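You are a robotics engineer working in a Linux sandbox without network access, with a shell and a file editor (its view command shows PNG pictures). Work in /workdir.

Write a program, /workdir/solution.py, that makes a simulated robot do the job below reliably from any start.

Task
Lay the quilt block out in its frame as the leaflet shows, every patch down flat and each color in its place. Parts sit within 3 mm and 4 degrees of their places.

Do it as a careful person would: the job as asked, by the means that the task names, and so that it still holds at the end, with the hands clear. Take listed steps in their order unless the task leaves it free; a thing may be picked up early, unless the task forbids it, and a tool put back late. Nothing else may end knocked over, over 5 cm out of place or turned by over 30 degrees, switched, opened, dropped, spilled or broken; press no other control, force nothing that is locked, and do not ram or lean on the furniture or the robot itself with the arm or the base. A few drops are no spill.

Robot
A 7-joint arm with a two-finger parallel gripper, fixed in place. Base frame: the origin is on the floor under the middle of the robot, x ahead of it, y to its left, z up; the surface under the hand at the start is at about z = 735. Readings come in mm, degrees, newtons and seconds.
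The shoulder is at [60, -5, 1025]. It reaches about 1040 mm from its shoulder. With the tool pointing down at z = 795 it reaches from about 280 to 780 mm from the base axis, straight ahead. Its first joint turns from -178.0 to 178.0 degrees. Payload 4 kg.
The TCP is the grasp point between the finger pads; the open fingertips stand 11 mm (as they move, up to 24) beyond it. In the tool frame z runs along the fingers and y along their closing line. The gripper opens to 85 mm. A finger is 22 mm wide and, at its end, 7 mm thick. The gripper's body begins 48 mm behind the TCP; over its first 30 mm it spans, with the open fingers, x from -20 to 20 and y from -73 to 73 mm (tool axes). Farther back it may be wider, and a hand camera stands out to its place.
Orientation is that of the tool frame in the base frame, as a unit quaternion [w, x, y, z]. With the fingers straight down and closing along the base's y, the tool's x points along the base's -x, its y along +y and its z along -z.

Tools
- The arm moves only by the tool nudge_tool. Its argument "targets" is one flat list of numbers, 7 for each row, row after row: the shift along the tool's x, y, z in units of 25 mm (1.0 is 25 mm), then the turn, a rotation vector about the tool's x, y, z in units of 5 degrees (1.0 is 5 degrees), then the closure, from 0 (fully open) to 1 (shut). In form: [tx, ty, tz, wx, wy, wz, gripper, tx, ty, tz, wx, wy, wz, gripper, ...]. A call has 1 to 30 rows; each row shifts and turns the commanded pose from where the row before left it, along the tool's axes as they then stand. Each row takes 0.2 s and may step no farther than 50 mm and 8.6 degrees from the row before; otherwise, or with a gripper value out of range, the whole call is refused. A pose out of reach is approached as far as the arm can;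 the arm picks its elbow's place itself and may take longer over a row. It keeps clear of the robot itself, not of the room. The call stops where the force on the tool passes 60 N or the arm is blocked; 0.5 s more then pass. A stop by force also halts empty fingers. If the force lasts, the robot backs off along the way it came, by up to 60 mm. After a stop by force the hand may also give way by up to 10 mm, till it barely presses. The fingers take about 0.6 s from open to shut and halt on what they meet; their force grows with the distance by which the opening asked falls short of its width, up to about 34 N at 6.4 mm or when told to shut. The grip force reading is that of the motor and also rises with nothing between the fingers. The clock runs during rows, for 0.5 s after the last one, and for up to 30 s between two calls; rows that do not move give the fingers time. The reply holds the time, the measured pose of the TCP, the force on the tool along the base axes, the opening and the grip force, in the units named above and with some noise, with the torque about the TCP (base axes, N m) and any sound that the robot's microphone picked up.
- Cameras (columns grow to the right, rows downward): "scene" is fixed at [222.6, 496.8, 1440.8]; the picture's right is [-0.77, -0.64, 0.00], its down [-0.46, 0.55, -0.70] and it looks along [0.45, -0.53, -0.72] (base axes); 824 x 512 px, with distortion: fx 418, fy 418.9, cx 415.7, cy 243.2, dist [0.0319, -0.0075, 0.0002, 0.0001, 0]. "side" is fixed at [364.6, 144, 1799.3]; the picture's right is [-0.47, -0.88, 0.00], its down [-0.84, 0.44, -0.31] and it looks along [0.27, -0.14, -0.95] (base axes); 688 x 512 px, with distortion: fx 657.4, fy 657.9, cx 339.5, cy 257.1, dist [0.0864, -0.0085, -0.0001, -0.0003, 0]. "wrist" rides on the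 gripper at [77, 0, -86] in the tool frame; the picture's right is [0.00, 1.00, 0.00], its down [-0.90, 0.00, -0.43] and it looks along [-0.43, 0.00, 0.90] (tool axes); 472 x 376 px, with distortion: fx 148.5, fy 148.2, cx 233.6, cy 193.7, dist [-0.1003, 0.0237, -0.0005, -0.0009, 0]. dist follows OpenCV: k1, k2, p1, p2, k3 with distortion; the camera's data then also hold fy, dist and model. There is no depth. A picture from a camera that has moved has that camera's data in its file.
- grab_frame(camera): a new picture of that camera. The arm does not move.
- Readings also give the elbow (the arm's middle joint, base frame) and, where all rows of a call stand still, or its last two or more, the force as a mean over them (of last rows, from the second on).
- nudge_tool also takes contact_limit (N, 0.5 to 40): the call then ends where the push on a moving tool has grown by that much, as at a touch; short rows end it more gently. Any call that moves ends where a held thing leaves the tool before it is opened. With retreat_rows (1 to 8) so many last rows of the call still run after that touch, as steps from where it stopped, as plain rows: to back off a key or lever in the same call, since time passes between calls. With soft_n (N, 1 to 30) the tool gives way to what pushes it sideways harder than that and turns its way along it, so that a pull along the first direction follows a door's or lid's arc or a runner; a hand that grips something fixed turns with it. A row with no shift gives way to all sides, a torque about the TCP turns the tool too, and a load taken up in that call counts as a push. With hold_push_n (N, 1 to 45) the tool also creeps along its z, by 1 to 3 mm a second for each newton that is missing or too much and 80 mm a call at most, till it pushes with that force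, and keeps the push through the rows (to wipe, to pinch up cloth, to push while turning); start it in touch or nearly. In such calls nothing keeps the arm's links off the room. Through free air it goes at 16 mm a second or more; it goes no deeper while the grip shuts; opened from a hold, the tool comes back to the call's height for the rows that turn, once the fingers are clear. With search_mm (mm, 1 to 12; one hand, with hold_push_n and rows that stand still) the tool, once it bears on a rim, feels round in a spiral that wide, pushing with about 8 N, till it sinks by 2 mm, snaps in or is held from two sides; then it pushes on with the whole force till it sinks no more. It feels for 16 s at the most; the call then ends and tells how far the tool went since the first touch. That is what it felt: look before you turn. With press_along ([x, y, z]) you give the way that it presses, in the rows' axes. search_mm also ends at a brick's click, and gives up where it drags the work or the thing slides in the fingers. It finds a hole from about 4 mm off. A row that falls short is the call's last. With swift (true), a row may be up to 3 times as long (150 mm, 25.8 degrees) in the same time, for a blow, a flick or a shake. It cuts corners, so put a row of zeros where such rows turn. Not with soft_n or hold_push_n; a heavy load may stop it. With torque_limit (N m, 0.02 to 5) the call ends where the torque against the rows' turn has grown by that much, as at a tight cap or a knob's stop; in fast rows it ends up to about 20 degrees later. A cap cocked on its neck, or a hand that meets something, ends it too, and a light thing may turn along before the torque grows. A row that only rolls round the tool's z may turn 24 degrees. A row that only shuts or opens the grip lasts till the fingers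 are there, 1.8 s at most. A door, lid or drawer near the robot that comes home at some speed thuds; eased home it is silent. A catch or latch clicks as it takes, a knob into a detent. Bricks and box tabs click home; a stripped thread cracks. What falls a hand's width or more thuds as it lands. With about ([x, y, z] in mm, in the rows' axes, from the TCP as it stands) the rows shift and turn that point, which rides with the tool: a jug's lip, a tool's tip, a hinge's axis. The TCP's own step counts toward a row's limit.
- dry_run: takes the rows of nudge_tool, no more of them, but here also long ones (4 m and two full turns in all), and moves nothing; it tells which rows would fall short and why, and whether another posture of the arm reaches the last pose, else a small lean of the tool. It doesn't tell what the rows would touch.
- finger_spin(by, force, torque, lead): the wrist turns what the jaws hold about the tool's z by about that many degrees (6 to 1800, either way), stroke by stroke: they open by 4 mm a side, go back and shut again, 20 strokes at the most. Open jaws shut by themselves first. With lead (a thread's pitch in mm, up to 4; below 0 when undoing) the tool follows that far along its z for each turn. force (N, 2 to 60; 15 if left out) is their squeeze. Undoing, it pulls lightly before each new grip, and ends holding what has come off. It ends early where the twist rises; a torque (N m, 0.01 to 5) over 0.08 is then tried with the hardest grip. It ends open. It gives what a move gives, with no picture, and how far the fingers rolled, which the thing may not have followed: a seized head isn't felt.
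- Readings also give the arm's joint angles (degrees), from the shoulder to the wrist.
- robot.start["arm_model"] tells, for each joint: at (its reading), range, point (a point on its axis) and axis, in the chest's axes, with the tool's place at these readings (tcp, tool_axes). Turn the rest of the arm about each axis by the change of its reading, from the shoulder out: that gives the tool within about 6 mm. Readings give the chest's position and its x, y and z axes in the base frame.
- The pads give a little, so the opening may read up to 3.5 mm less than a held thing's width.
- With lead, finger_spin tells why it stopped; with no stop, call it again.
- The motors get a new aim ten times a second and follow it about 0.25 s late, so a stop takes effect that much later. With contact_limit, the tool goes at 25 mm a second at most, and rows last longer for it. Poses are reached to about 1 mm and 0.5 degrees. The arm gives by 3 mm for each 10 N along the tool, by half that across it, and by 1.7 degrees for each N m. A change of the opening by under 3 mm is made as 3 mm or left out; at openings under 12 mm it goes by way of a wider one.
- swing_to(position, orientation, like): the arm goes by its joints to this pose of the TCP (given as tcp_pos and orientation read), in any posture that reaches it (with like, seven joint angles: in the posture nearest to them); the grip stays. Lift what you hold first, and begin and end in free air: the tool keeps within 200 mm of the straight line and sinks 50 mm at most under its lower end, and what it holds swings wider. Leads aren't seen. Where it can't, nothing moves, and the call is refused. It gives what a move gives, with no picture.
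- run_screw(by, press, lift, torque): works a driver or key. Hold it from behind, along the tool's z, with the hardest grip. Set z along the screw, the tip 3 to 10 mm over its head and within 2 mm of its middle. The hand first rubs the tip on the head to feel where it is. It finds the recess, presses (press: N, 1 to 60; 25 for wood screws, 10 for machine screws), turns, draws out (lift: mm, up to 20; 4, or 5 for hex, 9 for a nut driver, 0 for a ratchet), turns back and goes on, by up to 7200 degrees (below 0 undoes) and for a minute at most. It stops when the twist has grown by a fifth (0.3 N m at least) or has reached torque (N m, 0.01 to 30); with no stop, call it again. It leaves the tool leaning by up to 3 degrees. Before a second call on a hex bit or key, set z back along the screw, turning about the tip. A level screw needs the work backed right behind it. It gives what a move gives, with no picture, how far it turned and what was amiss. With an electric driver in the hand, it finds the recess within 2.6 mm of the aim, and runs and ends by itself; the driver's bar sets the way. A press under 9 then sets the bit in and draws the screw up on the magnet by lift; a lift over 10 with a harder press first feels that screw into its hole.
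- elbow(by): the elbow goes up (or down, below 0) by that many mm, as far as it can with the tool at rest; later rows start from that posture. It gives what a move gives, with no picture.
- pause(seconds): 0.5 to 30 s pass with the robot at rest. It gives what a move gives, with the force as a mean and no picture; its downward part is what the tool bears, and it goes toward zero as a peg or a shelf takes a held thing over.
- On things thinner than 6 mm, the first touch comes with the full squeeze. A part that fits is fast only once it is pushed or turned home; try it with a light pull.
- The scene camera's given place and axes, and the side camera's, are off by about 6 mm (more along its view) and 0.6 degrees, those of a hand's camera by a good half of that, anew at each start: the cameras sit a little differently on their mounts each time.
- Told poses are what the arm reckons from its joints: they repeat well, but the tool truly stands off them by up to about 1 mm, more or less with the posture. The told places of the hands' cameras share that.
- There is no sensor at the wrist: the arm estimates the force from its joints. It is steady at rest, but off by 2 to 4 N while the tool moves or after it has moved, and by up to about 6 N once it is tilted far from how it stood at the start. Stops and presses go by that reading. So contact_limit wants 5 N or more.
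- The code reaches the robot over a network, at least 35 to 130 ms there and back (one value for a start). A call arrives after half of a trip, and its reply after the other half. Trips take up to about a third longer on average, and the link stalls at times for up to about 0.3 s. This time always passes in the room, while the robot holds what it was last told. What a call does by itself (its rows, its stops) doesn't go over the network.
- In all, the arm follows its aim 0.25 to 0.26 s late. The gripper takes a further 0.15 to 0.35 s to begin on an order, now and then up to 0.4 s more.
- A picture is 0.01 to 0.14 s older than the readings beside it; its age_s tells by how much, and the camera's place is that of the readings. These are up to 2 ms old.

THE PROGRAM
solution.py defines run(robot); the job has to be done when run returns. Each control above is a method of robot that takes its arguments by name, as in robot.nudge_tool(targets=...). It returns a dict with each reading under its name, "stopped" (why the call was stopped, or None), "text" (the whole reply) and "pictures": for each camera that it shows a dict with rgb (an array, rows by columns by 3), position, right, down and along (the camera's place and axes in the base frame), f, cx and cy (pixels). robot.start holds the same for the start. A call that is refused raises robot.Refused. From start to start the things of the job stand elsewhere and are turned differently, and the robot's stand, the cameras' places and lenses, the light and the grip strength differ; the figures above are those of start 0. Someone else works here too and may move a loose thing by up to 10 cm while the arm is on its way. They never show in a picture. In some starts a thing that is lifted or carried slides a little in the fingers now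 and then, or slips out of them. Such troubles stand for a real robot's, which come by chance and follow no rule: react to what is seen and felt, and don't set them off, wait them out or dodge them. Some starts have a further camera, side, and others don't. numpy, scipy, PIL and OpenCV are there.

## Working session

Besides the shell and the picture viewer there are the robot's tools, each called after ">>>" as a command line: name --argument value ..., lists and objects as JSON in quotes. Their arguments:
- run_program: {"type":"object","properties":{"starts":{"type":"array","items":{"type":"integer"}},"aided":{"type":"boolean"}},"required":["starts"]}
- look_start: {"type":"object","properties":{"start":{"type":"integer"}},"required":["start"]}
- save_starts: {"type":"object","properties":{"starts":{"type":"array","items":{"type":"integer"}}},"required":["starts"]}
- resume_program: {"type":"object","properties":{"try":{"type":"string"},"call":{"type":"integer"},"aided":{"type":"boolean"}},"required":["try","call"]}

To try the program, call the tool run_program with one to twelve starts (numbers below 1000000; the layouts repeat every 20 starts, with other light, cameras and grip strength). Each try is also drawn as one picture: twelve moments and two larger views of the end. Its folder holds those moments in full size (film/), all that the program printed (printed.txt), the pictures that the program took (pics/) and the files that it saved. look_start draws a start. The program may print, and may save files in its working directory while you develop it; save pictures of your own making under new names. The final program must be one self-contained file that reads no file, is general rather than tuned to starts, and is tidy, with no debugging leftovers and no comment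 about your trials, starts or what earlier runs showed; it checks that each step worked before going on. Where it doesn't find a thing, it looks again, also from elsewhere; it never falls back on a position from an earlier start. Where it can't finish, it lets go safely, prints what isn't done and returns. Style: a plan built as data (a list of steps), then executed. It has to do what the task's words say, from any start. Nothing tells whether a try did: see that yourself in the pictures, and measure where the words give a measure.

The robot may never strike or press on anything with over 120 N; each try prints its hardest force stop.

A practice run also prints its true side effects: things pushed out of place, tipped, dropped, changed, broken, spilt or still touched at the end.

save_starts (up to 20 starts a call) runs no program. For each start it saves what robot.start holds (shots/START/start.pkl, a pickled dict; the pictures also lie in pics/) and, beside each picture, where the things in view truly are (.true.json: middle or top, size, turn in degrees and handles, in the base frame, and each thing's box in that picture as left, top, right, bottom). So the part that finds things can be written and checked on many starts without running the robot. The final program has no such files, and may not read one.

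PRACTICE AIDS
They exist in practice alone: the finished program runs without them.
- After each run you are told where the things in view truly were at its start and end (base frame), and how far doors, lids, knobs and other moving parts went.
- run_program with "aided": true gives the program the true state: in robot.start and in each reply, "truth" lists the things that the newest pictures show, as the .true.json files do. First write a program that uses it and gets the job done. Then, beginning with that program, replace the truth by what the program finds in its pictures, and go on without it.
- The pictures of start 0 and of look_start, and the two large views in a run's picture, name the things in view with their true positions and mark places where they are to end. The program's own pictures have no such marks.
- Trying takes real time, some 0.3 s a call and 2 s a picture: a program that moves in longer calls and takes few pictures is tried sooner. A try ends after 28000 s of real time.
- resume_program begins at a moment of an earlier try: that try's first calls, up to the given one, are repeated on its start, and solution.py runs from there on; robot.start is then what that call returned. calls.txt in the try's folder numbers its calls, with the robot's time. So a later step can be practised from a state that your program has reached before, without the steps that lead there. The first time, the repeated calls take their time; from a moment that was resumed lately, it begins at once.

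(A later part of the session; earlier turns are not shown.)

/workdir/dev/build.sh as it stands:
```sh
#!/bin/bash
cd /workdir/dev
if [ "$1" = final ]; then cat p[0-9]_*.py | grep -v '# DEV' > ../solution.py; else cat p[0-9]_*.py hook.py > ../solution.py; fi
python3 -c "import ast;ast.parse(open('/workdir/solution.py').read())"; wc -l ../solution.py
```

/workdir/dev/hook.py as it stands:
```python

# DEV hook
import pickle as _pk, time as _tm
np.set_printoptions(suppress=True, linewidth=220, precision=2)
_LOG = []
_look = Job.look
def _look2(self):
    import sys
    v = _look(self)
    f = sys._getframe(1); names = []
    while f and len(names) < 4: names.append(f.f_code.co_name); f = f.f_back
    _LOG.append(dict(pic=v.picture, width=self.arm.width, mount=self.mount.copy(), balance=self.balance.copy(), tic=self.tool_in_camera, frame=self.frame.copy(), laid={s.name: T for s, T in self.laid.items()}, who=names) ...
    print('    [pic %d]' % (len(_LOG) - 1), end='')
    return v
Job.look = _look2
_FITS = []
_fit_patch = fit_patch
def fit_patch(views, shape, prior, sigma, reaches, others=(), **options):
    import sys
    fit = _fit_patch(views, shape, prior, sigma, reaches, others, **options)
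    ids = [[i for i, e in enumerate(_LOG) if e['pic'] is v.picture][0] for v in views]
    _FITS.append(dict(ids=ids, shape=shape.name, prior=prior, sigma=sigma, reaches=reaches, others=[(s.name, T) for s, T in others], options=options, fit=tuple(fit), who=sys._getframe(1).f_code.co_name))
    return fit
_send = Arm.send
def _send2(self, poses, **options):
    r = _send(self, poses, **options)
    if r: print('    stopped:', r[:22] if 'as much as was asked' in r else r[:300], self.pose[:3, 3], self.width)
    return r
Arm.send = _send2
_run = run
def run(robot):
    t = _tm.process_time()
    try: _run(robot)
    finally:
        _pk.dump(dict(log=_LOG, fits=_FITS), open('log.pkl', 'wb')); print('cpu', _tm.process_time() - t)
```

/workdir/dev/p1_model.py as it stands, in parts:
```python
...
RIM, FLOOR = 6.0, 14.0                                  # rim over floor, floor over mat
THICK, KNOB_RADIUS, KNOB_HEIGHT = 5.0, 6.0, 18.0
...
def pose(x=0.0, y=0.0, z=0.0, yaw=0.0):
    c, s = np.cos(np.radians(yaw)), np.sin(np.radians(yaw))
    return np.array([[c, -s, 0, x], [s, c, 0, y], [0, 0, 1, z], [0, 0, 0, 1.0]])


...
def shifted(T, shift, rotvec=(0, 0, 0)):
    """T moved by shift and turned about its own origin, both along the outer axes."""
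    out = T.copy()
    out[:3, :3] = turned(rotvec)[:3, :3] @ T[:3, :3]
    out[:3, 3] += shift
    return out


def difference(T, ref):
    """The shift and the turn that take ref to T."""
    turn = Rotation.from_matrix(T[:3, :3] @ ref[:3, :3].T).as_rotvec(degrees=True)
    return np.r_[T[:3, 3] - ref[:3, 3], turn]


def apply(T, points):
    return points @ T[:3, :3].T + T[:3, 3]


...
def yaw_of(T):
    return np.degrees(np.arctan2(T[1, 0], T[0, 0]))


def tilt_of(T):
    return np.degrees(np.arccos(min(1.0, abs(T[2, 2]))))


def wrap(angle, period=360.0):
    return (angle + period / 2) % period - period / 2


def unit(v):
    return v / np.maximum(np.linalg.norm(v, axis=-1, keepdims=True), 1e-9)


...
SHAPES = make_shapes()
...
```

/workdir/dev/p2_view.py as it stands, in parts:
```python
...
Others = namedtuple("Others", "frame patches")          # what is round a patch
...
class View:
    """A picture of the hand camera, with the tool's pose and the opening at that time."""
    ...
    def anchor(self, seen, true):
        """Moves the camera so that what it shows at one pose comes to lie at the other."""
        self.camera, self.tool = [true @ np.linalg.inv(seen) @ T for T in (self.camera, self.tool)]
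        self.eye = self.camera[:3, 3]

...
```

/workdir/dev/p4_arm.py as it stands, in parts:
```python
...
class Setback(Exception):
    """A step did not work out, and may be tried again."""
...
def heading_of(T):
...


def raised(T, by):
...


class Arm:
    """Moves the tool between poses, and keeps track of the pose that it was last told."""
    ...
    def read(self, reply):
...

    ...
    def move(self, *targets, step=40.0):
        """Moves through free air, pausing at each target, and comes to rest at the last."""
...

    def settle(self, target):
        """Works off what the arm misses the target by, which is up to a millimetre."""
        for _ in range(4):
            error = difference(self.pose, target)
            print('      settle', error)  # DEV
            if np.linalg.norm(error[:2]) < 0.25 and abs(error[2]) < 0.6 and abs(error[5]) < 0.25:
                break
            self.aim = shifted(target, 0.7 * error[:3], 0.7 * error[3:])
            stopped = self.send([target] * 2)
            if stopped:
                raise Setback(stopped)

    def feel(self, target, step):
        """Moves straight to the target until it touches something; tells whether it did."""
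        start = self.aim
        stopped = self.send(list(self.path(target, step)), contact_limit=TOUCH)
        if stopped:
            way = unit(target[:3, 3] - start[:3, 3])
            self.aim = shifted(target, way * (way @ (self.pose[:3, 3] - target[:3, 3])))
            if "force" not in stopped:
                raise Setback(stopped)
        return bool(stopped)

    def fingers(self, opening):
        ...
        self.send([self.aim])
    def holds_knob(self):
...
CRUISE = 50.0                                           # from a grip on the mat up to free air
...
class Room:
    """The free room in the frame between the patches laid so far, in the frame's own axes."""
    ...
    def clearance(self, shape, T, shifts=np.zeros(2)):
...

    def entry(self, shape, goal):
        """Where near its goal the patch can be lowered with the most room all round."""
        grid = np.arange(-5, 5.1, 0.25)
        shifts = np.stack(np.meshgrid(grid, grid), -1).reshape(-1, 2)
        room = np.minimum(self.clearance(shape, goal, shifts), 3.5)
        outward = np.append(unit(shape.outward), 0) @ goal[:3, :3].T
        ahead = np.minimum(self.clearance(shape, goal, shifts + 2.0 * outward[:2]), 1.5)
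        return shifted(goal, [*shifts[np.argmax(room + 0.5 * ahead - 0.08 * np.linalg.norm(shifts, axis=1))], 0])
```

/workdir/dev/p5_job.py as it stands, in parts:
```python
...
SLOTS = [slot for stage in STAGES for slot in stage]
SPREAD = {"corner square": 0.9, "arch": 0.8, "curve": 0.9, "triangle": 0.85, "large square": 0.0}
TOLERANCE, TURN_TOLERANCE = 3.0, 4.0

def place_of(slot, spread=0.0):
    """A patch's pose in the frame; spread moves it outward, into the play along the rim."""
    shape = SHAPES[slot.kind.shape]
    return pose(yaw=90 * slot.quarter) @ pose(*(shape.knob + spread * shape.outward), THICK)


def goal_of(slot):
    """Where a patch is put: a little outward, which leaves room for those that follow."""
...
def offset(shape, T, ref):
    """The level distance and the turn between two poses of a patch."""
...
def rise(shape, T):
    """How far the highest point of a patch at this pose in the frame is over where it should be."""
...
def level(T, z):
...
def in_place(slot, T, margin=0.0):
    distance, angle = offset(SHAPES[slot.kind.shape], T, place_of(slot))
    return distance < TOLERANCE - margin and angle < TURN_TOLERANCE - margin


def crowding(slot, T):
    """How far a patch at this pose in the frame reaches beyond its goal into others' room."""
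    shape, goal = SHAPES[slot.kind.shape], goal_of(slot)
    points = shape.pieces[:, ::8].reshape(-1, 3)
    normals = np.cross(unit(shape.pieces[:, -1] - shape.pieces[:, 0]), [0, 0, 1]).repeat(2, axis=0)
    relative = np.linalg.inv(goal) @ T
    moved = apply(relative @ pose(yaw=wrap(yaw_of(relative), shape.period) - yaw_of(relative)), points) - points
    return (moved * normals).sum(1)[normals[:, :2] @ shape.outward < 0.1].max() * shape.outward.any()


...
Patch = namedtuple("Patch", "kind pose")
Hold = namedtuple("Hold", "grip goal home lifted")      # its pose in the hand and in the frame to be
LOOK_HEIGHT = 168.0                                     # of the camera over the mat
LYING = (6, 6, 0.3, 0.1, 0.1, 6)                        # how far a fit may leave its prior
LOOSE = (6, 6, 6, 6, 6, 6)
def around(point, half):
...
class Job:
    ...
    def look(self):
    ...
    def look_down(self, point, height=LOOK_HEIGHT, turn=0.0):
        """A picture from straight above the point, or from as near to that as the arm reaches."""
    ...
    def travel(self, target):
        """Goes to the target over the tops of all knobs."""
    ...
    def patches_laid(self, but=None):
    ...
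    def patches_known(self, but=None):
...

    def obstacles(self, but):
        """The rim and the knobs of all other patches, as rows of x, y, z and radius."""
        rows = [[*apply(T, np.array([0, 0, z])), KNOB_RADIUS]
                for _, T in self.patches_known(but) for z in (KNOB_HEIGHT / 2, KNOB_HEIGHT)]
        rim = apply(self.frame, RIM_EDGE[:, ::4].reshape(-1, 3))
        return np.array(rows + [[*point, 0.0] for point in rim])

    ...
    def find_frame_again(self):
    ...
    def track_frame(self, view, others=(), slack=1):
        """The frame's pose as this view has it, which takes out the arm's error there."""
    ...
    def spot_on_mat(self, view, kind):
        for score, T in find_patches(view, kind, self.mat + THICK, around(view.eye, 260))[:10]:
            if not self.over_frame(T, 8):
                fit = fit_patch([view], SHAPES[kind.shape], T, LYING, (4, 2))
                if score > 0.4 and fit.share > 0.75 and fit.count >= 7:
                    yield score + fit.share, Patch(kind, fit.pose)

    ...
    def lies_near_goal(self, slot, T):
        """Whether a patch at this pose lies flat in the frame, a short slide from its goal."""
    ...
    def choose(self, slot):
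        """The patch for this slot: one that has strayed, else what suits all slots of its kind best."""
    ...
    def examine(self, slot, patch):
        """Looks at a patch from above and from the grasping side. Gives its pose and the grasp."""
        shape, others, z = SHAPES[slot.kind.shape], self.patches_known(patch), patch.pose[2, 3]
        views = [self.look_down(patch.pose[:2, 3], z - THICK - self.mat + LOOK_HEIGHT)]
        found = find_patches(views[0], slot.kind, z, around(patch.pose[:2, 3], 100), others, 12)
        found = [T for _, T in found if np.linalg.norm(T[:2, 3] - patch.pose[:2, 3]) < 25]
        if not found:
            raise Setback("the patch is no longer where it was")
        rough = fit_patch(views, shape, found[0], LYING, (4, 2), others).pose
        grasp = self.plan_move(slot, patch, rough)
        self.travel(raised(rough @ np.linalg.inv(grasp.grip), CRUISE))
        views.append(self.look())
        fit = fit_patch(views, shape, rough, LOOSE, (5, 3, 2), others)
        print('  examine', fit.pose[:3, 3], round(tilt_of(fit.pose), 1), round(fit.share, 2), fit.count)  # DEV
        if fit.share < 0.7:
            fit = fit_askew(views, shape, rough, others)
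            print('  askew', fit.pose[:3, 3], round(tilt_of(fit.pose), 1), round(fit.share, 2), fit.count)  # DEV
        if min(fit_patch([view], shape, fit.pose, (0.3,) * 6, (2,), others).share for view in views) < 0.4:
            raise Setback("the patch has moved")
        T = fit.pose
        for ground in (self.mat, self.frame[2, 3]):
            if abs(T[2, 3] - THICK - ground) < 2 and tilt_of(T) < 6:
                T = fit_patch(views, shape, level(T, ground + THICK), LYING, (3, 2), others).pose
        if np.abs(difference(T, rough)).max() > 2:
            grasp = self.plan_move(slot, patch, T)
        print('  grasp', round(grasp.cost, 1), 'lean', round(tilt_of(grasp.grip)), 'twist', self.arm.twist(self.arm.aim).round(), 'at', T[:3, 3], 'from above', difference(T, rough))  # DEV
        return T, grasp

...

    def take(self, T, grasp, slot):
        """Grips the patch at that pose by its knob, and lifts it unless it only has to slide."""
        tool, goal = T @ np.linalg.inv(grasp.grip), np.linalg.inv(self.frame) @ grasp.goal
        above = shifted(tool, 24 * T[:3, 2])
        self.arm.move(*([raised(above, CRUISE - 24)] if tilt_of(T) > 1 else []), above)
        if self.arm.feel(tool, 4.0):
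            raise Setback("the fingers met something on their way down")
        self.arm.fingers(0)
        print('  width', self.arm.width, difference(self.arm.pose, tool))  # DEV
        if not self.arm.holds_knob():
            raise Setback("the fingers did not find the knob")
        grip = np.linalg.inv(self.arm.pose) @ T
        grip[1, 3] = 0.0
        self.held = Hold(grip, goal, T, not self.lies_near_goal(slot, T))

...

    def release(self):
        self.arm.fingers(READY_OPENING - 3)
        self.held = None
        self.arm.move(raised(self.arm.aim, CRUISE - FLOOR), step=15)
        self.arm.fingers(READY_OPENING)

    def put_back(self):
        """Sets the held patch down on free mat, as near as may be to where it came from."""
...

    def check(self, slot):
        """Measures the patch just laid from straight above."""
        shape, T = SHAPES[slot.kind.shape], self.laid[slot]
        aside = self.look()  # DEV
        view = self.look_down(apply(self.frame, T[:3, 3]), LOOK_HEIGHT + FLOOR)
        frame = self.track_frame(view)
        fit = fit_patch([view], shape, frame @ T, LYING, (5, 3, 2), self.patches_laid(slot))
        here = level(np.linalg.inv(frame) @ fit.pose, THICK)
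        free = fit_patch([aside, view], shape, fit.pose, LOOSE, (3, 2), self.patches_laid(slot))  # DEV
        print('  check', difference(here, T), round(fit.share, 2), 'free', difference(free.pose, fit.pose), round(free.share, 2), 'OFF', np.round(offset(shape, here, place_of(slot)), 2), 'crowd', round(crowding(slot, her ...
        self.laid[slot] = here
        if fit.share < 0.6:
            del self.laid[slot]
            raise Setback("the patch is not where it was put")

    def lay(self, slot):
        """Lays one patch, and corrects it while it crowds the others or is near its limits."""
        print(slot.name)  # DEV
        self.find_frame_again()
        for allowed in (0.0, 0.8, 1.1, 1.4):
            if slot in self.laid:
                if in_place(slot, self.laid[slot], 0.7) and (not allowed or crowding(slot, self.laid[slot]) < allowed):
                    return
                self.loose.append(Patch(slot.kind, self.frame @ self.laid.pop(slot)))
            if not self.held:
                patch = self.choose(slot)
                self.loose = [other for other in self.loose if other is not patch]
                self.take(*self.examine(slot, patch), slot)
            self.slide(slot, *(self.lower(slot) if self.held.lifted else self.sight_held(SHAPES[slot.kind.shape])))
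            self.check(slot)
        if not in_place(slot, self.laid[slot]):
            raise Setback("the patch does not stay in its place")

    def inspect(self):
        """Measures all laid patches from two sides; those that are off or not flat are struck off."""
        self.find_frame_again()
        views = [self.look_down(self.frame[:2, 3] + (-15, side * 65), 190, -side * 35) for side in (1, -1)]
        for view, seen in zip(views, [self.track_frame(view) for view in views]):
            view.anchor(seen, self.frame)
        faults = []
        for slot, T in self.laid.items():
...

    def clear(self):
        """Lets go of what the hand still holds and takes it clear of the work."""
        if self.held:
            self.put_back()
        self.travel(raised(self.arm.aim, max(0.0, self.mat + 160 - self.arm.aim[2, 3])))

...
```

```bash
cd /workdir/dev; cp -r /workdir/dev /workdir/dev_backup1; python3 - <<'E'
import re
s=open('p4_arm.py').read()
a=s.index('    def settle(self, target):'); b=s.index('    def feel(self')
s=s[:a]+s[b:]
a=s.index('    def entry(self, shape, goal):')
s=s[:a]+'''    def entry(self, shape, goal, blocked):
        """Where near its goal the patch is likeliest to go down, given the poses where it did not."""
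        grid = np.arange(-7, 7.1, 0.25)
        shifts = np.stack(np.meshgrid(grid, grid), -1)
        distance = np.linalg.norm(shifts, axis=-1)
        errors = np.exp(-distance / 0.6)
        for T in blocked:
            errors *= 0.05 + (self.clearance(shape, T, shifts) < 0.2)
        fits = (self.clearance(shape, goal, shifts) > 0).astype(float)
        chance = cv2.filter2D(fits, -1, errors / errors.sum(), borderType=cv2.BORDER_CONSTANT)
        return shifted(goal, [*shifts.reshape(-1, 2)[np.argmax(chance - 0.01 * distance)], 0])
'''
open('p4_arm.py','w').write(s)

s=open('p5_job.py').read()
s=s.replace('''SPREAD = {"corner square": 0.9, "arch": 0.8, "curve": 0.9, "triangle": 0.85, "large square": 0.0}
''','''SPREAD = {"corner square": 0.7, "arch": 0.7, "curve": 0.9, "triangle": 0.85, "large square": 0.0}
SNUG = {"corner square": 0.3, "arch": 0.3}              # how far these are pushed on against the rim
''')
s=s.replace('''    points = shape.pieces[:, ::8].reshape(-1, 3)
    normals = np.cross(unit(shape.pieces[:, -1] - shape.pieces[:, 0]), [0, 0, 1]).repeat(2, axis=0)
''','''    points, normals = shape.pieces[:, ::8].reshape(-1, 3), shape.normals.repeat(2, axis=0)
''')
s=s.replace('''    def obstacles(self, but):''','''    def others(self, patches=()):
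        return Others(self.frame, list(patches))

    def obstacles(self, but):''')
s=s.replace("fit = fit_patch([view], SHAPES[kind.shape], T, LYING, (4, 2))","fit = fit_patch([view], SHAPES[kind.shape], T, LYING, (4, 2), self.others())")
s=s.replace('''        shape, others, z = SHAPES[slot.kind.shape], self.patches_known(patch), patch.pose[2, 3]''','''        shape, others, z = SHAPES[slot.kind.shape], self.others(self.patches_known(patch)), patch.pose[2, 3]''')
s=s.replace("around(patch.pose[:2, 3], 100), others, 12)","around(patch.pose[:2, 3], 100), others.patches, 12)")
a=s.index('    def take(self, T, grasp, slot):'); b=s.index('    def release(self):')
s=s[:a]+'''    def take(self, slot, patch):
        """Grips the patch by its knob."""
        T, grasp = self.examine(slot, patch)
        tool, goal = T @ np.linalg.inv(grasp.grip), np.linalg.inv(self.frame) @ grasp.goal
        above = shifted(tool, 24 * T[:3, 2])
        self.arm.move(*([raised(above, CRUISE - 24)] if tilt_of(T) > 1 else []), above)
        if self.arm.feel(tool, 4.0):
            raise Setback("the fingers met something on their way down")
        self.arm.fingers(0)
        print('  width', self.arm.width, difference(self.arm.pose, tool))  # DEV
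        if not self.arm.holds_knob():
            raise Setback("the fingers did not find the knob")
        grip = np.linalg.inv(self.arm.pose) @ T
        grip[1, 3] = 0.0
        self.held = Hold(grip, goal, T, not all(self.lies_near_goal(slot, seen) for seen in (T, patch.pose)))

    def has_slipped(self, view, shape):
        """Whether the view shows the held patch clearly elsewhere than where it was gripped."""
        prior, heading = view.tool @ self.held.grip, heading_of(view.tool)
        still, moved = [fit_patch([view], shape, prior, sigma, reaches, self.others(self.patches_laid()), False, heading=heading)
                        for sigma, reaches in (((0.3, 0.3, 0.1, 0.1, 0.1, 0.3), (2,)), ((4, 0.7, 0.5, 1, 3, 8), (7, 4, 2)))]
        ax = np.kron(np.eye(2), pose(yaw=-heading)[:3, :3])  # DEV
        print('    held still', ax @ difference(still.pose, prior), round(still.share, 2), still.count, 'moved', ax @ difference(moved.pose, prior), round(moved.share, 2), moved.count)  # DEV
        return still.share < 0.3 and moved.share > 0.6

    def sight_held(self, shape):
        """Makes sure of the held patch, and gives the frame's pose as the hand has it here."""
        view = self.look()
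        if self.has_slipped(view, shape):
            self.put_back()
            raise Setback("the patch has slipped in the fingers")
        return self.track_frame(view, [(shape, view.tool @ self.held.grip)])

    def lower(self, slot):
        """Carries the held patch to free room beside its goal and lowers it until it bears on the floor."""
        shape, goal, grip = SHAPES[slot.kind.shape], self.held.goal, self.held.grip
        room, blocked = Room([(SHAPES[s.kind.shape], T) for s, T in self.laid.items()]), []
        self.travel(raised(self.frame @ room.entry(shape, goal, blocked) @ np.linalg.inv(grip), CRUISE - FLOOR))
        frame = self.sight_held(shape)
        while len(blocked) < 4:
            entry = room.entry(shape, goal, blocked)
            tool = frame @ entry @ np.linalg.inv(grip)
            self.arm.move(raised(tool, 10), step=12)
            self.arm.feel(raised(tool, -3), 1.5)
            frame = self.sight_held(shape)
            here = np.linalg.inv(frame) @ self.arm.pose @ grip
            print('  touch', 'entry', (entry - goal)[:2, 3], room.clearance(shape, entry).round(2), 'off', difference(here, entry), room.clearance(shape, here).round(2), 'arm', difference(self.arm.pose, tool))  # DEV
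            if here[2, 3] < THICK + 1.7:
                return frame
            blocked.append(here)
            self.arm.move(raised(self.arm.aim, 8))
        self.put_back()
        raise Setback("the patch does not go down")

    def slide(self, slot, frame):
        """Slides the held patch just over the floor to its goal and lets go."""
        push = place_of(slot, SNUG.get(slot.kind.shape, 0.0)) - place_of(slot)
        here, goal = self.arm.pose @ self.held.grip, frame @ shifted(self.held.goal, push[:3, 3])
        tool = level(goal, 0) @ np.linalg.inv(level(here, 0)) @ self.arm.pose
        self.arm.move(raised(self.arm.pose, 1.2), raised(tool, 0.7), step=1.5)
        self.laid[slot] = level(np.linalg.inv(frame) @ self.arm.pose @ self.held.grip, THICK)
        print('  slid', difference(self.laid[slot], self.held.goal), 'z', (self.arm.pose - tool)[2, 3].round(2))  # DEV
        self.release()

'''+s[b:]
a=s.index('    def check(self, slot):'); b=s.index('    def clear(self):')
s=s[:a]+'''    def check(self, slot):
        """Measures a laid patch from where the hand is and from straight above; tells whether it is flat."""
        shape, T = SHAPES[slot.kind.shape], self.laid[slot]
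        views = [self.look(), self.look_down(apply(self.frame, T[:3, 3]), LOOK_HEIGHT + FLOOR)]
        seen = self.track_frame(views[1])
        for view in views:
            view.anchor(seen, self.frame)
        others = self.others(self.patches_laid(slot))
        flat = fit_patch(views[1:], shape, self.frame @ T, LYING, (5, 3, 2), others)
        free = fit_patch(views, shape, flat.pose, LOOSE, (4, 2), others)
        here, freely = [np.linalg.inv(self.frame) @ fit.pose for fit in (flat, free)]
        print('  check', difference(here, T), round(flat.share, 2), 'free', difference(free.pose, flat.pose), round(free.share, 2), 'rise %.1f' % rise(shape, freely), 'OFF', difference(here, place_of(slot))[:2], np.round(offset(shape, here, place_of(slot)), 2), 'crowd', round(crowding(slot, here), 2))  # DEV
        if flat.share < 0.5:
            del self.laid[slot]
            raise Setback("the patch is not where it was put")
        self.laid[slot] = freely if rise(shape, freely) > 3.5 else level(here, THICK)

    def strike_off(self, slot):
        self.loose.append(Patch(slot.kind, self.frame @ self.laid.pop(slot)))

    def lay(self, slot):
        """Lays one patch, and corrects it while it crowds the others or is near its limits."""
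        if slot in self.laid:
            return
        print(slot.name)  # DEV
        self.find_frame_again()
        for allowed, margin in ((0.8, 0.7), (1.1, 0.7), (1.4, 0.5), (np.inf, 0.3)):
            if not self.held:
                patch = self.choose(slot)
                self.loose = [other for other in self.loose if other is not patch]
                self.take(slot, patch)
            self.slide(slot, self.lower(slot) if self.held.lifted else self.sight_held(SHAPES[slot.kind.shape]))
            self.check(slot)
            if in_place(slot, self.laid[slot], margin) and crowding(slot, self.laid[slot]) < allowed:
                return
            self.strike_off(slot)
        raise Setback("the patch does not stay in its place")

    def inspect(self):
        """Looks over all laid patches, measures the doubtful ones closely and strikes off those that are out."""
        self.find_frame_again()
        view = self.look_down(self.frame[:2, 3] + (20, 0), 220)
        view.anchor(self.track_frame(view), self.frame)
        doubtful = []
        for slot, T in self.laid.items():
            shape = SHAPES[slot.kind.shape]
            fit = fit_patch([view], shape, self.frame @ T, LYING, (4, 2), self.others(self.patches_laid(slot)))
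            here = np.linalg.inv(self.frame) @ fit.pose
            print('  inspect %-30s' % slot.name, difference(here, T)[[0, 1, 5]], round(fit.share, 2), fit.count, 'OFF', difference(here, place_of(slot))[:2], np.round(offset(shape, here, place_of(slot)), 2))  # DEV
            if fit.share < 0.5 or not in_place(slot, level(here, THICK), 0.6):
                doubtful.append(slot)
        for slot in doubtful:
            self.look_down(apply(self.frame, self.laid[slot][:3, 3]) + [-30, 0, 0], LOOK_HEIGHT - 20)
            self.check(slot)
            if not in_place(slot, self.laid[slot], 0.3):
                self.strike_off(slot)
                raise Setback(f"the {slot.name} is out of place")

'''+s[b:]
s=s.replace('''    distance, angle = offset(SHAPES[slot.kind.shape], T, place_of(slot))
    return distance < TOLERANCE - margin and angle < TURN_TOLERANCE - margin
''','''    shape = SHAPES[slot.kind.shape]
    distance, angle = offset(shape, T, place_of(slot))
    return distance < TOLERANCE - margin and angle < TURN_TOLERANCE - margin and rise(shape, T) < 1
''')
s=s.replace('''from where the hand is and from straight above; tells whether it is flat."""''','''from where the hand is and from straight above."""''')
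open('p5_job.py','w').write(s)

open('hook.py','w').write('''

# DEV hook
import pickle as _pk, time as _tm, sys as _sys
np.set_printoptions(suppress=True, linewidth=250, precision=2)
_LOG = []
def _mid(shape, T):
    o = shape.outline; c = (o.max(0) + o.min(0)) / 2
    return apply(T, np.array([c[0], c[1], 6.5]))
def _truth_of(truth, shape, T):
    c = _mid(shape, T)
    ts = [t for t in truth if shape.name in t['name']]
    if not ts: return 'none'
    t = min(ts, key=lambda t: np.linalg.norm(np.array(t['centre']) - c))
    return '%s yaw %.1f tilt %s' % (np.array(t['centre']) - c, wrap(t['yaw'] - yaw_of(T), 90), t['tilt'])
def _look2(self):
    r = self.robot.grab_frame(camera="wrist")
    v = View(r["pictures"]["wrist"], self.tool_in_camera, self.arm.width, self.mount, self.balance)
    f = _sys._getframe(1); names = []; shape = f.f_locals.get('shape')
    while f and len(names) < 4: names.append(f.f_code.co_name); f = f.f_back
    truth = r.get('truth')
    _LOG.append(dict(pic=v.picture, width=self.arm.width, mount=self.mount.copy(), balance=self.balance.copy(), tic=self.tool_in_camera, frame=self.frame.copy(), laid={s.name: T for s, T in self.laid.items()}, loose=[(tuple(p.kind), p.pose) for p in self.loose], who=names, truth=truth, held=self.held and tuple(self.held), shape=shape and shape.name, t=r.get('t')))
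    print('    [pic %d]' % (len(_LOG) - 1), end='')
    if truth and self.held and shape: print(' TRUE held', _truth_of(truth, shape, v.tool @ self.held.grip), end='')
    return v
Job.look = _look2
_FITS = []
_fit_patch = fit_patch
def fit_patch(views, shape, prior, sigma, reaches, others, knob=True, **options):
    fit = _fit_patch(views, shape, prior, sigma, reaches, others, knob, **options)
    ids = [[i for i, e in enumerate(_LOG) if e['pic'] is v.picture][0] for v in views]
    _FITS.append(dict(ids=ids, shape=shape.name, prior=prior, sigma=sigma, reaches=reaches, frame=others.frame, others=[(s.name, T) for s, T in others.patches], knob=knob, options=options, fit=tuple(fit), who=_sys._getframe(1).f_code.co_name))
    return fit
_send = Arm.send
def _send2(self, poses, **options):
    r = _send(self, poses, **options)
    if r and 'as much as was asked' not in r: print('    stopped:', r[:300], self.pose[:3, 3], self.width)
    return r
Arm.send = _send2
_run = run
def run(robot):
    t = _tm.process_time(); w = _tm.time()
    try: _run(robot)
    finally:
        _pk.dump(dict(log=_LOG, fits=_FITS), open('log.pkl', 'wb')); print('cpu', _tm.process_time() - t, 'wall', _tm.time() - w)
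''')
E
./build.sh; cat > t16.py <<'E'
from lib import *
laid={}
for slot in SLOTS:
    sh=SHAPES[slot.kind.shape]; room=Room([(SHAPES[s.kind.shape],T) for s,T in laid.items()]); g=goal_of(slot); bl=[]; out=[]
    for k in range(4):
        e=room.entry(sh,g,bl); out.append('%s %.1f'%((e-g)[:2,3],room.clearance(sh,e))); bl.append(e)
    print('%-30s'%slot.name,*out); laid[slot]=g
E
python3 t16.py
```

```text
1301 ../solution.py
far left teal corner square    [-2.75 -2.75] 3.2 [-4. -4.] 4.4 [-5. -5.] 5.4 [-6. -6.] 6.4
near left pink corner square   [ 3.   -2.75] 3.2 [ 4.25 -4.  ] 4.4 [ 5.25 -5.  ] 5.4 [ 6. -6.] 6.2
near right teal corner square  [3. 3.] 3.2 [4.25 4.25] 4.4 [5.25 5.25] 5.4 [6. 6.] 6.2
far right pink corner square   [-2.75  3.  ] 3.2 [-4.    4.25] 4.4 [-5.    5.25] 5.4 [-6.  6.] 6.2
far navy arch                  [-2.25  0.  ] 1.2 [-3.   -1.25] -0.2 [-3.25  1.25] -0.2 [-3.5  -2.25] -1.2
left navy arch                 [ 0.   -2.25] 1.2 [-1.25 -3.  ] -0.2 [ 1.25 -3.25] -0.2 [-2.25 -3.5 ] -1.2
near navy arch                 [2.5 0. ] 1.2 [3.25 1.25] -0.2 [ 3.25 -1.25] -0.2 [ 3.5  -2.25] -1.2
right navy arch                [0.  2.5] 1.2 [-1.25  3.25] -0.2 [1.25 3.25] -0.2 [-2.25  3.5 ] -1.2
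far cream curve                [-4.  0.] 2.5 [-5.25  0.  ] 3.6 [-6.5  0. ] 4.8 [-7. -1.] 4.3
left cream curve               [-1.25 -4.25] 2.4 [-1.75 -5.75] 3.1 [ 0.5 -6. ] 1.0 [-4.   -3.75] -0.2
near cream curve               [ 4.25 -1.25] 2.4 [ 5.75 -1.75] 3.1 [6.  0.5] 1.0 [ 3.75 -4.  ] -0.2
right cream curve              [0.  3.5] 1.4 [1.25 3.5 ] 0.2 [-1.5   3.75] -0.2 [2.75 3.75] -1.6
far left pink triangle         [-2.5 -2.5] 3.2 [-4. -4.] 4.6 [-5. -5.] 5.6 [-5.75 -5.75] 6.4
near left teal triangle        [ 2.25 -3.25] 2.7 [ 3. -5.] 3.4 [ 4.75 -3.75] 1.4 [ 0.25 -6.  ] 0.8
near right pink triangle       [3.25 2.  ] 2.6 [5. 3.] 3.4 [5.5  0.75] 1.4 [3.5 5.5] 0.6
far right teal triangle        [-2.25  2.25] 2.0 [-1.5  3. ] 1.0 [-5.   2.5] 0.2 [-2.5   5.75] -0.3
middle yellow large square     [0. 0.] 1.6 [-0.75 -0.75] 0.6 [0.75 1.  ] 0.4 [ 1.5  -1.25] -0.4
```

>>> run_program --starts '[1,2]' --aided true

```text
start 1: the program ran to its end; ended at 483 s after 290 calls; force stops 0; side effects: none; picture: runs/006_start1/film.png
truly, at the start (base frame, mm): block frame middle [630.0, 0.0, 754.0], turned -90.0 degrees; large square patch middle [742.0, -360.0, 755.0], turned -86.0 degrees; triangle patch middle [656.0, 316.0, 755.0], turned 2.0 degrees; cream curve patch middle [596.0, 215.0, 755.0], turned -92.0 degrees; navy arch patch middle [745.0, 215.0, 755.0], turned -88.0 degrees; corner square patch middle [750.0, 335.0, 755.0], turned -85.0 degrees; triangle patch middle [535.0, -339.0, 755.0], turned -2.0 degrees; cream curve patch middle [531.0, 215.0, 755.0], turned -87.0 degrees; navy arch patch middle [670.0, 216.0, 755.0], turned -93.0 degrees; corner square patch middle [640.0, -325.0, 755.0], turned -94.0 degrees; triangle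 patch middle [536.0, 340.0, 755.0], turned -93.0 degrees; cream curve patch middle [596.0, -215.0, 755.0], turned -88.0 degrees; navy arch patch middle [745.0, -214.0, 755.0], turned -92.0 degrees; corner square patch middle [680.0, 395.0, 755.0], turned -96.0 degrees; triangle patch middle [534.0, -390.0, 755.0], turned -178.0 degrees; cream curve patch middle [531.0, -215.0, 755.0], turned -93.0 degrees
truly, at the end (base frame, mm): block frame middle [630.0, 0.0, 754.0], turned -90.0 degrees; large square patch middle [742.0, -360.0, 755.0], turned -86.0 degrees; triangle patch middle [656.0, 316.0, 755.0], turned 2.0 degrees; cream curve patch middle [596.0, 215.0, 755.0], turned -92.0 degrees; navy arch patch middle [711.0, 0.0, 769.0], turned -90.0 degrees; corner square patch middle [550.0, 80.0, 769.0], turned -90.0 degrees; triangle patch middle [535.0, -339.0, 755.0], turned -2.0 degrees; cream curve patch middle [531.0, 215.0, 755.0], turned -87.0 degrees; navy arch patch middle [670.0, 216.0, 755.0], turned -93.0 degrees; corner square patch middle [550.0, -80.0, 769.0], turned -90.0 degrees; triangle patch middle [536.0, 340.0, 755.0], turned -93.0 degrees; cream curve patch middle [596.0, -215.0, 755.0], turned -88.0 degrees; navy arch patch middle [629.0, 82.0, 769.0], turned 0.0 degrees; corner square patch middle [710.0, -80.0, 769.0], turned -90.0 degrees; triangle patch middle [534.0, -390.0, 755.0], turned -178.0 degrees; cream curve patch middle [531.0, -215.0, 755.0], turned -93.0 degrees
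0.31 -0.08  0.  ]
Setback in 'lay the near navy arch': the patch does not go down
near navy arch
    [pic 81]    [pic 82]  loose arch navy [ 629.9 -401.3  749.4] -179.5
  loose arch navy [680.3 214.4 749.4] -3.0
  loose curve cream [ 595.5 -215.3  749.4] 2.0
  loose curve cream [595.9 213.9 749.4] -2.0
  loose curve cream [530.8 214.6 749.4] 3.0
  loose curve cream [ 530.5 -215.6  749.4] -3.0
  loose large square yellow [ 741.9 -360.7  749.6] 49.0
  loose triangle pink [ 544.9 -330.6  749.4] -1.9
  loose triangle pink [ 524.8 -400.8  749.4] -178.1
  loose triangle teal [665.4 324.3 749.4] 2.0
  loose triangle teal [545.4 329.5 749.4] -92.6
    [pic 83]    [pic 84]  examine [ 630.03 -401.11  750.  ] 0.3 0.94 64
  grasp 0.2 lean 0 twist 35.0 at [ 629.97 -401.12  749.81] from above [-0.04  0.11  0.2   0.02  0.01 -0.03]
  width 12.4 [ 0.14  0.01  0.99 -0.33 -0.21 -0.03]
    [pic 85] TRUE held [ 76.94  81.64 -37.36] yaw 0.2 tilt 0    held still [ 0.05  0.   -0.05 -0.    0.03  0.03] 0.81 13 moved [ 0.65 -0.16 -0.58  0.34  3.01  0.31] 0.94 15
    frame [-0.08  0.08 -0.05  0.04 -0.06  0.03] 1.0 129 129
    [pic 86] TRUE held [76.59 82.29 -1.28] yaw 0.2 tilt 0    held still [ 0.2  -0.32  0.05 -0.02  0.03  0.02] 0.78 14 moved [-0.43  0.31  1.09  0.33  2.35  0.4 ] 0.89 16
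    frame [ 0.04 -0.19  0.09  0.05 -0.14  0.02] 0.99 93 94
  touch entry [2.5  0.25] 1.2 off [ 0.57  0.47  0.45  0.01  0.01 -0.27] 0.6 arm [ 0.57  0.25  0.47  0.02 -0.07 -0.26]
  slid [ 1.07  0.47  0.   -0.   -0.   -0.27] z 0.8
    [pic 87]    [pic 88]    frame [-0.02  0.19  0.2   0.05 -0.03 -0.01] 1.0 81 81
  check [-1.07 -0.5   0.41  0.   -0.02  0.25] 0.46 free [ 0.42  0.14  1.74  0.38 -1.01 -0.14] 0.75 rise 3.1 OFF [-0.7  -0.03] [0.7  0.02] crowd 0.04
Setback in 'lay the near navy arch': the patch is not where it was put
Not done: lay the near navy arch
Not done: lay the right navy arch
Not done: inspect the block after each arch is laid
Not done: lay the far cream curve
Not done: lay the left cream curve
Not done: lay the near cream curve
Not done: lay the right cream curve
Not done: inspect the block after each curve is laid
Not done: lay the far left pink triangle
Not done: lay the near left teal triangle
Not done: lay the near right pink triangle
Not done: lay the far right teal triangle
Not done: inspect the block after each triangle is laid
Not done: lay the middle yellow large square
Not done: inspect the block after each large square is laid
cpu 43.342724270000005 wall 409.83392810821533

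start 2: the program ran to its end; ended at 676 s after 450 calls; force stops 0; side effects: none; picture: runs/006_start2/film.png
truly, at the start (base frame, mm): block frame middle [630.0, 0.0, 754.0], turned -90.0 degrees; large square patch middle [742.0, -360.0, 755.0], turned -86.0 degrees; triangle patch middle [656.0, 316.0, 755.0], turned 2.0 degrees; cream curve patch middle [596.0, 215.0, 755.0], turned -92.0 degrees; navy arch patch middle [745.0, 215.0, 755.0], turned -88.0 degrees; corner square patch middle [750.0, 335.0, 755.0], turned -85.0 degrees; triangle patch middle [535.0, -339.0, 755.0], turned -2.0 degrees; cream curve patch middle [531.0, 215.0, 755.0], turned -87.0 degrees; navy arch patch middle [670.0, 216.0, 755.0], turned -93.0 degrees; corner square patch middle [640.0, -325.0, 755.0], turned -94.0 degrees; triangle patch middle [536.0, 340.0, 755.0], turned -93.0 degrees; cream curve patch middle [596.0, -215.0, 755.0], turned -88.0 degrees; navy arch patch middle [745.0, -214.0, 755.0], turned -92.0 degrees; corner square patch middle [680.0, 395.0, 755.0], turned -96.0 degrees; triangle patch middle [534.0, -390.0, 755.0], turned -178.0 degrees; cream curve patch middle [531.0, -215.0, 755.0], turned -93.0 degrees
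truly, at the end (base frame, mm): block frame middle [631.0, 0.0, 754.0], turned -90.0 degrees; large square patch middle [631.0, 0.0, 769.0], turned -45.0 degrees; triangle patch middle [601.0, 30.0, 769.0], turned 90.0 degrees; cream curve patch middle [630.0, -69.0, 769.0], turned 180.0 degrees; navy arch patch middle [712.0, 0.0, 769.0], turned -90.0 degrees; corner square patch middle [551.0, 80.0, 769.0], turned -90.0 degrees; triangle patch middle [659.0, 30.0, 769.0], turned -1.0 degrees; cream curve patch middle [700.0, 0.0, 769.0], turned -90.0 degrees; navy arch patch middle [630.0, -81.0, 769.0], turned 180.0 degrees; corner square patch middle [551.0, -80.0, 769.0], turned -90.0 degrees; triangle patch middle [659.0, -30.0, 769.0], turned -90.0 degrees; cream curve patch middle [561.0, 0.0, 769.0], turned 90.0 degrees; navy arch patch middle [631.0, 82.0, 769.0], turned 0.0 degrees; corner square patch middle [711.0, -80.0, 769.0], turned -180.0 degrees; triangle patch middle [601.0, -30.0, 769.0], turned 180.0 degrees; cream curve patch middle [630.0, 70.0, 769.0], turned 0.0 degrees
0 14
    frame [ 0.3  -0.93 -0.14 -0.06 -0.    0.03] 1.0 51 51
    [pic 134] TRUE held [ 0.39  0.23 -0.96] yaw 43.9 tilt 0    held still [-0.42 -0.08  0.04 -0.02  0.01 -0.07] 1.0 16 moved [-0.53 -0.09  0.33 -0.47  0.21 -0.15] 1.0 16
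    frame [ 0.27  0.18 -0.26  0.01 -0.02  0.07] 1.0 47 47
  touch entry [-0.5  0. ] 0.8 off [ 0.35 -0.26  0.46 -0.02 -0.28 -0.28] 0.8 arm [ 0.47 -0.1   0.32  0.06 -0.29 -0.21]
  slid [ 0.05 -0.27  0.   -0.    0.   -0.28] z 0.9
    [pic 135]    [pic 136]    frame [-0.29  0.61 -0.22  0.03 -0.03 -0.07] 1.0 51 51
  check [ 0.22  0.15  0.57 -0.   -0.03 -0.07] 0.95 free [-0.13 -0.16  0.32  0.17 -0.86  0.  ] 0.79 rise 1.8 OFF [ 0.27 -0.12] [0.3  0.35] crowd 0.0
    [pic 137]    frame [ 0.02  0.05  0.17  0.03  0.01 -0.  ] 1.0 79 79
  inspect far left teal corner square    [-0.08  0.45 -0.19] 1.0 12 OFF [0.78 1.16] [1.4  0.12]
  inspect near left pink corner square   [-0.73  0.27  0.54] 1.0 12 OFF [-0.95  0.85] [1.27 0.36]
  inspect near right teal corner square  [-1.03 -0.52 -0.51] 1.0 12 OFF [-1.42 -0.93] [1.7  0.64]
  inspect far right pink corner square   [ 0.08 -0.33 -0.05] 1.0 12 OFF [ 0.51 -0.64] [0.82 0.5 ]
  inspect far navy arch                  [ 0.24 -0.28 -0.02] 0.79 19 OFF [ 0.84 -0.29] [0.89 0.03]
  inspect left navy arch                 [ 0.34  0.57 -0.07] 0.92 22 OFF [0.   1.32] [1.32 0.09]
  inspect near navy arch                 [-0.83 -0.02  0.56] 1.0 19 OFF [-1.44 -0.06] [1.44 0.03]
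  inspect right navy arch                [-0.04 -1.03 -0.08] 0.96 23 OFF [-0.2  -1.09] [1.11 0.09]
  inspect far cream curve                [-0.06 -0.08 -0.16] 0.95 19 OFF [ 0.97 -0.26] [1.  0.1]
  inspect left cream curve               [-0.17  0.47  0.53] 1.0 19 OFF [-0.96  1.52] [1.79 0.54]
  inspect near cream curve               [-0.7  -0.02  0.16] 1.0 18 OFF [-1.41 -0.19] [1.43 0.02]
  inspect right cream curve              [-0.08 -0.78 -0.22] 1.0 19 OFF [-0.19 -1.27] [1.29 0.02]
  inspect far left pink triangle         [-0.2   0.38  0.19] 0.94 16 OFF [-0.38  1.49] [1.54 0.49]
  inspect near left teal triangle        [-0.09 -0.13  0.04] 0.94 16 OFF [-1.39  1.13] [1.79 0.02]
  inspect near right pink triangle       [-0.05 -0.25  0.16] 0.88 15 OFF [-1.42 -1.17] [1.84 0.42]
  inspect far right teal triangle        [-0.04 -0.11  0.4 ] 1.0 17 OFF [ 0.03 -1.02] [1.02 0.08]
  inspect middle yellow large square     [ 0.03  0.03 -0.09] 0.97 37 OFF [ 0.3  -0.09] [0.32 0.44]
The quilt block is laid out.
cpu 27.135411871 wall 545.6806111335754
```

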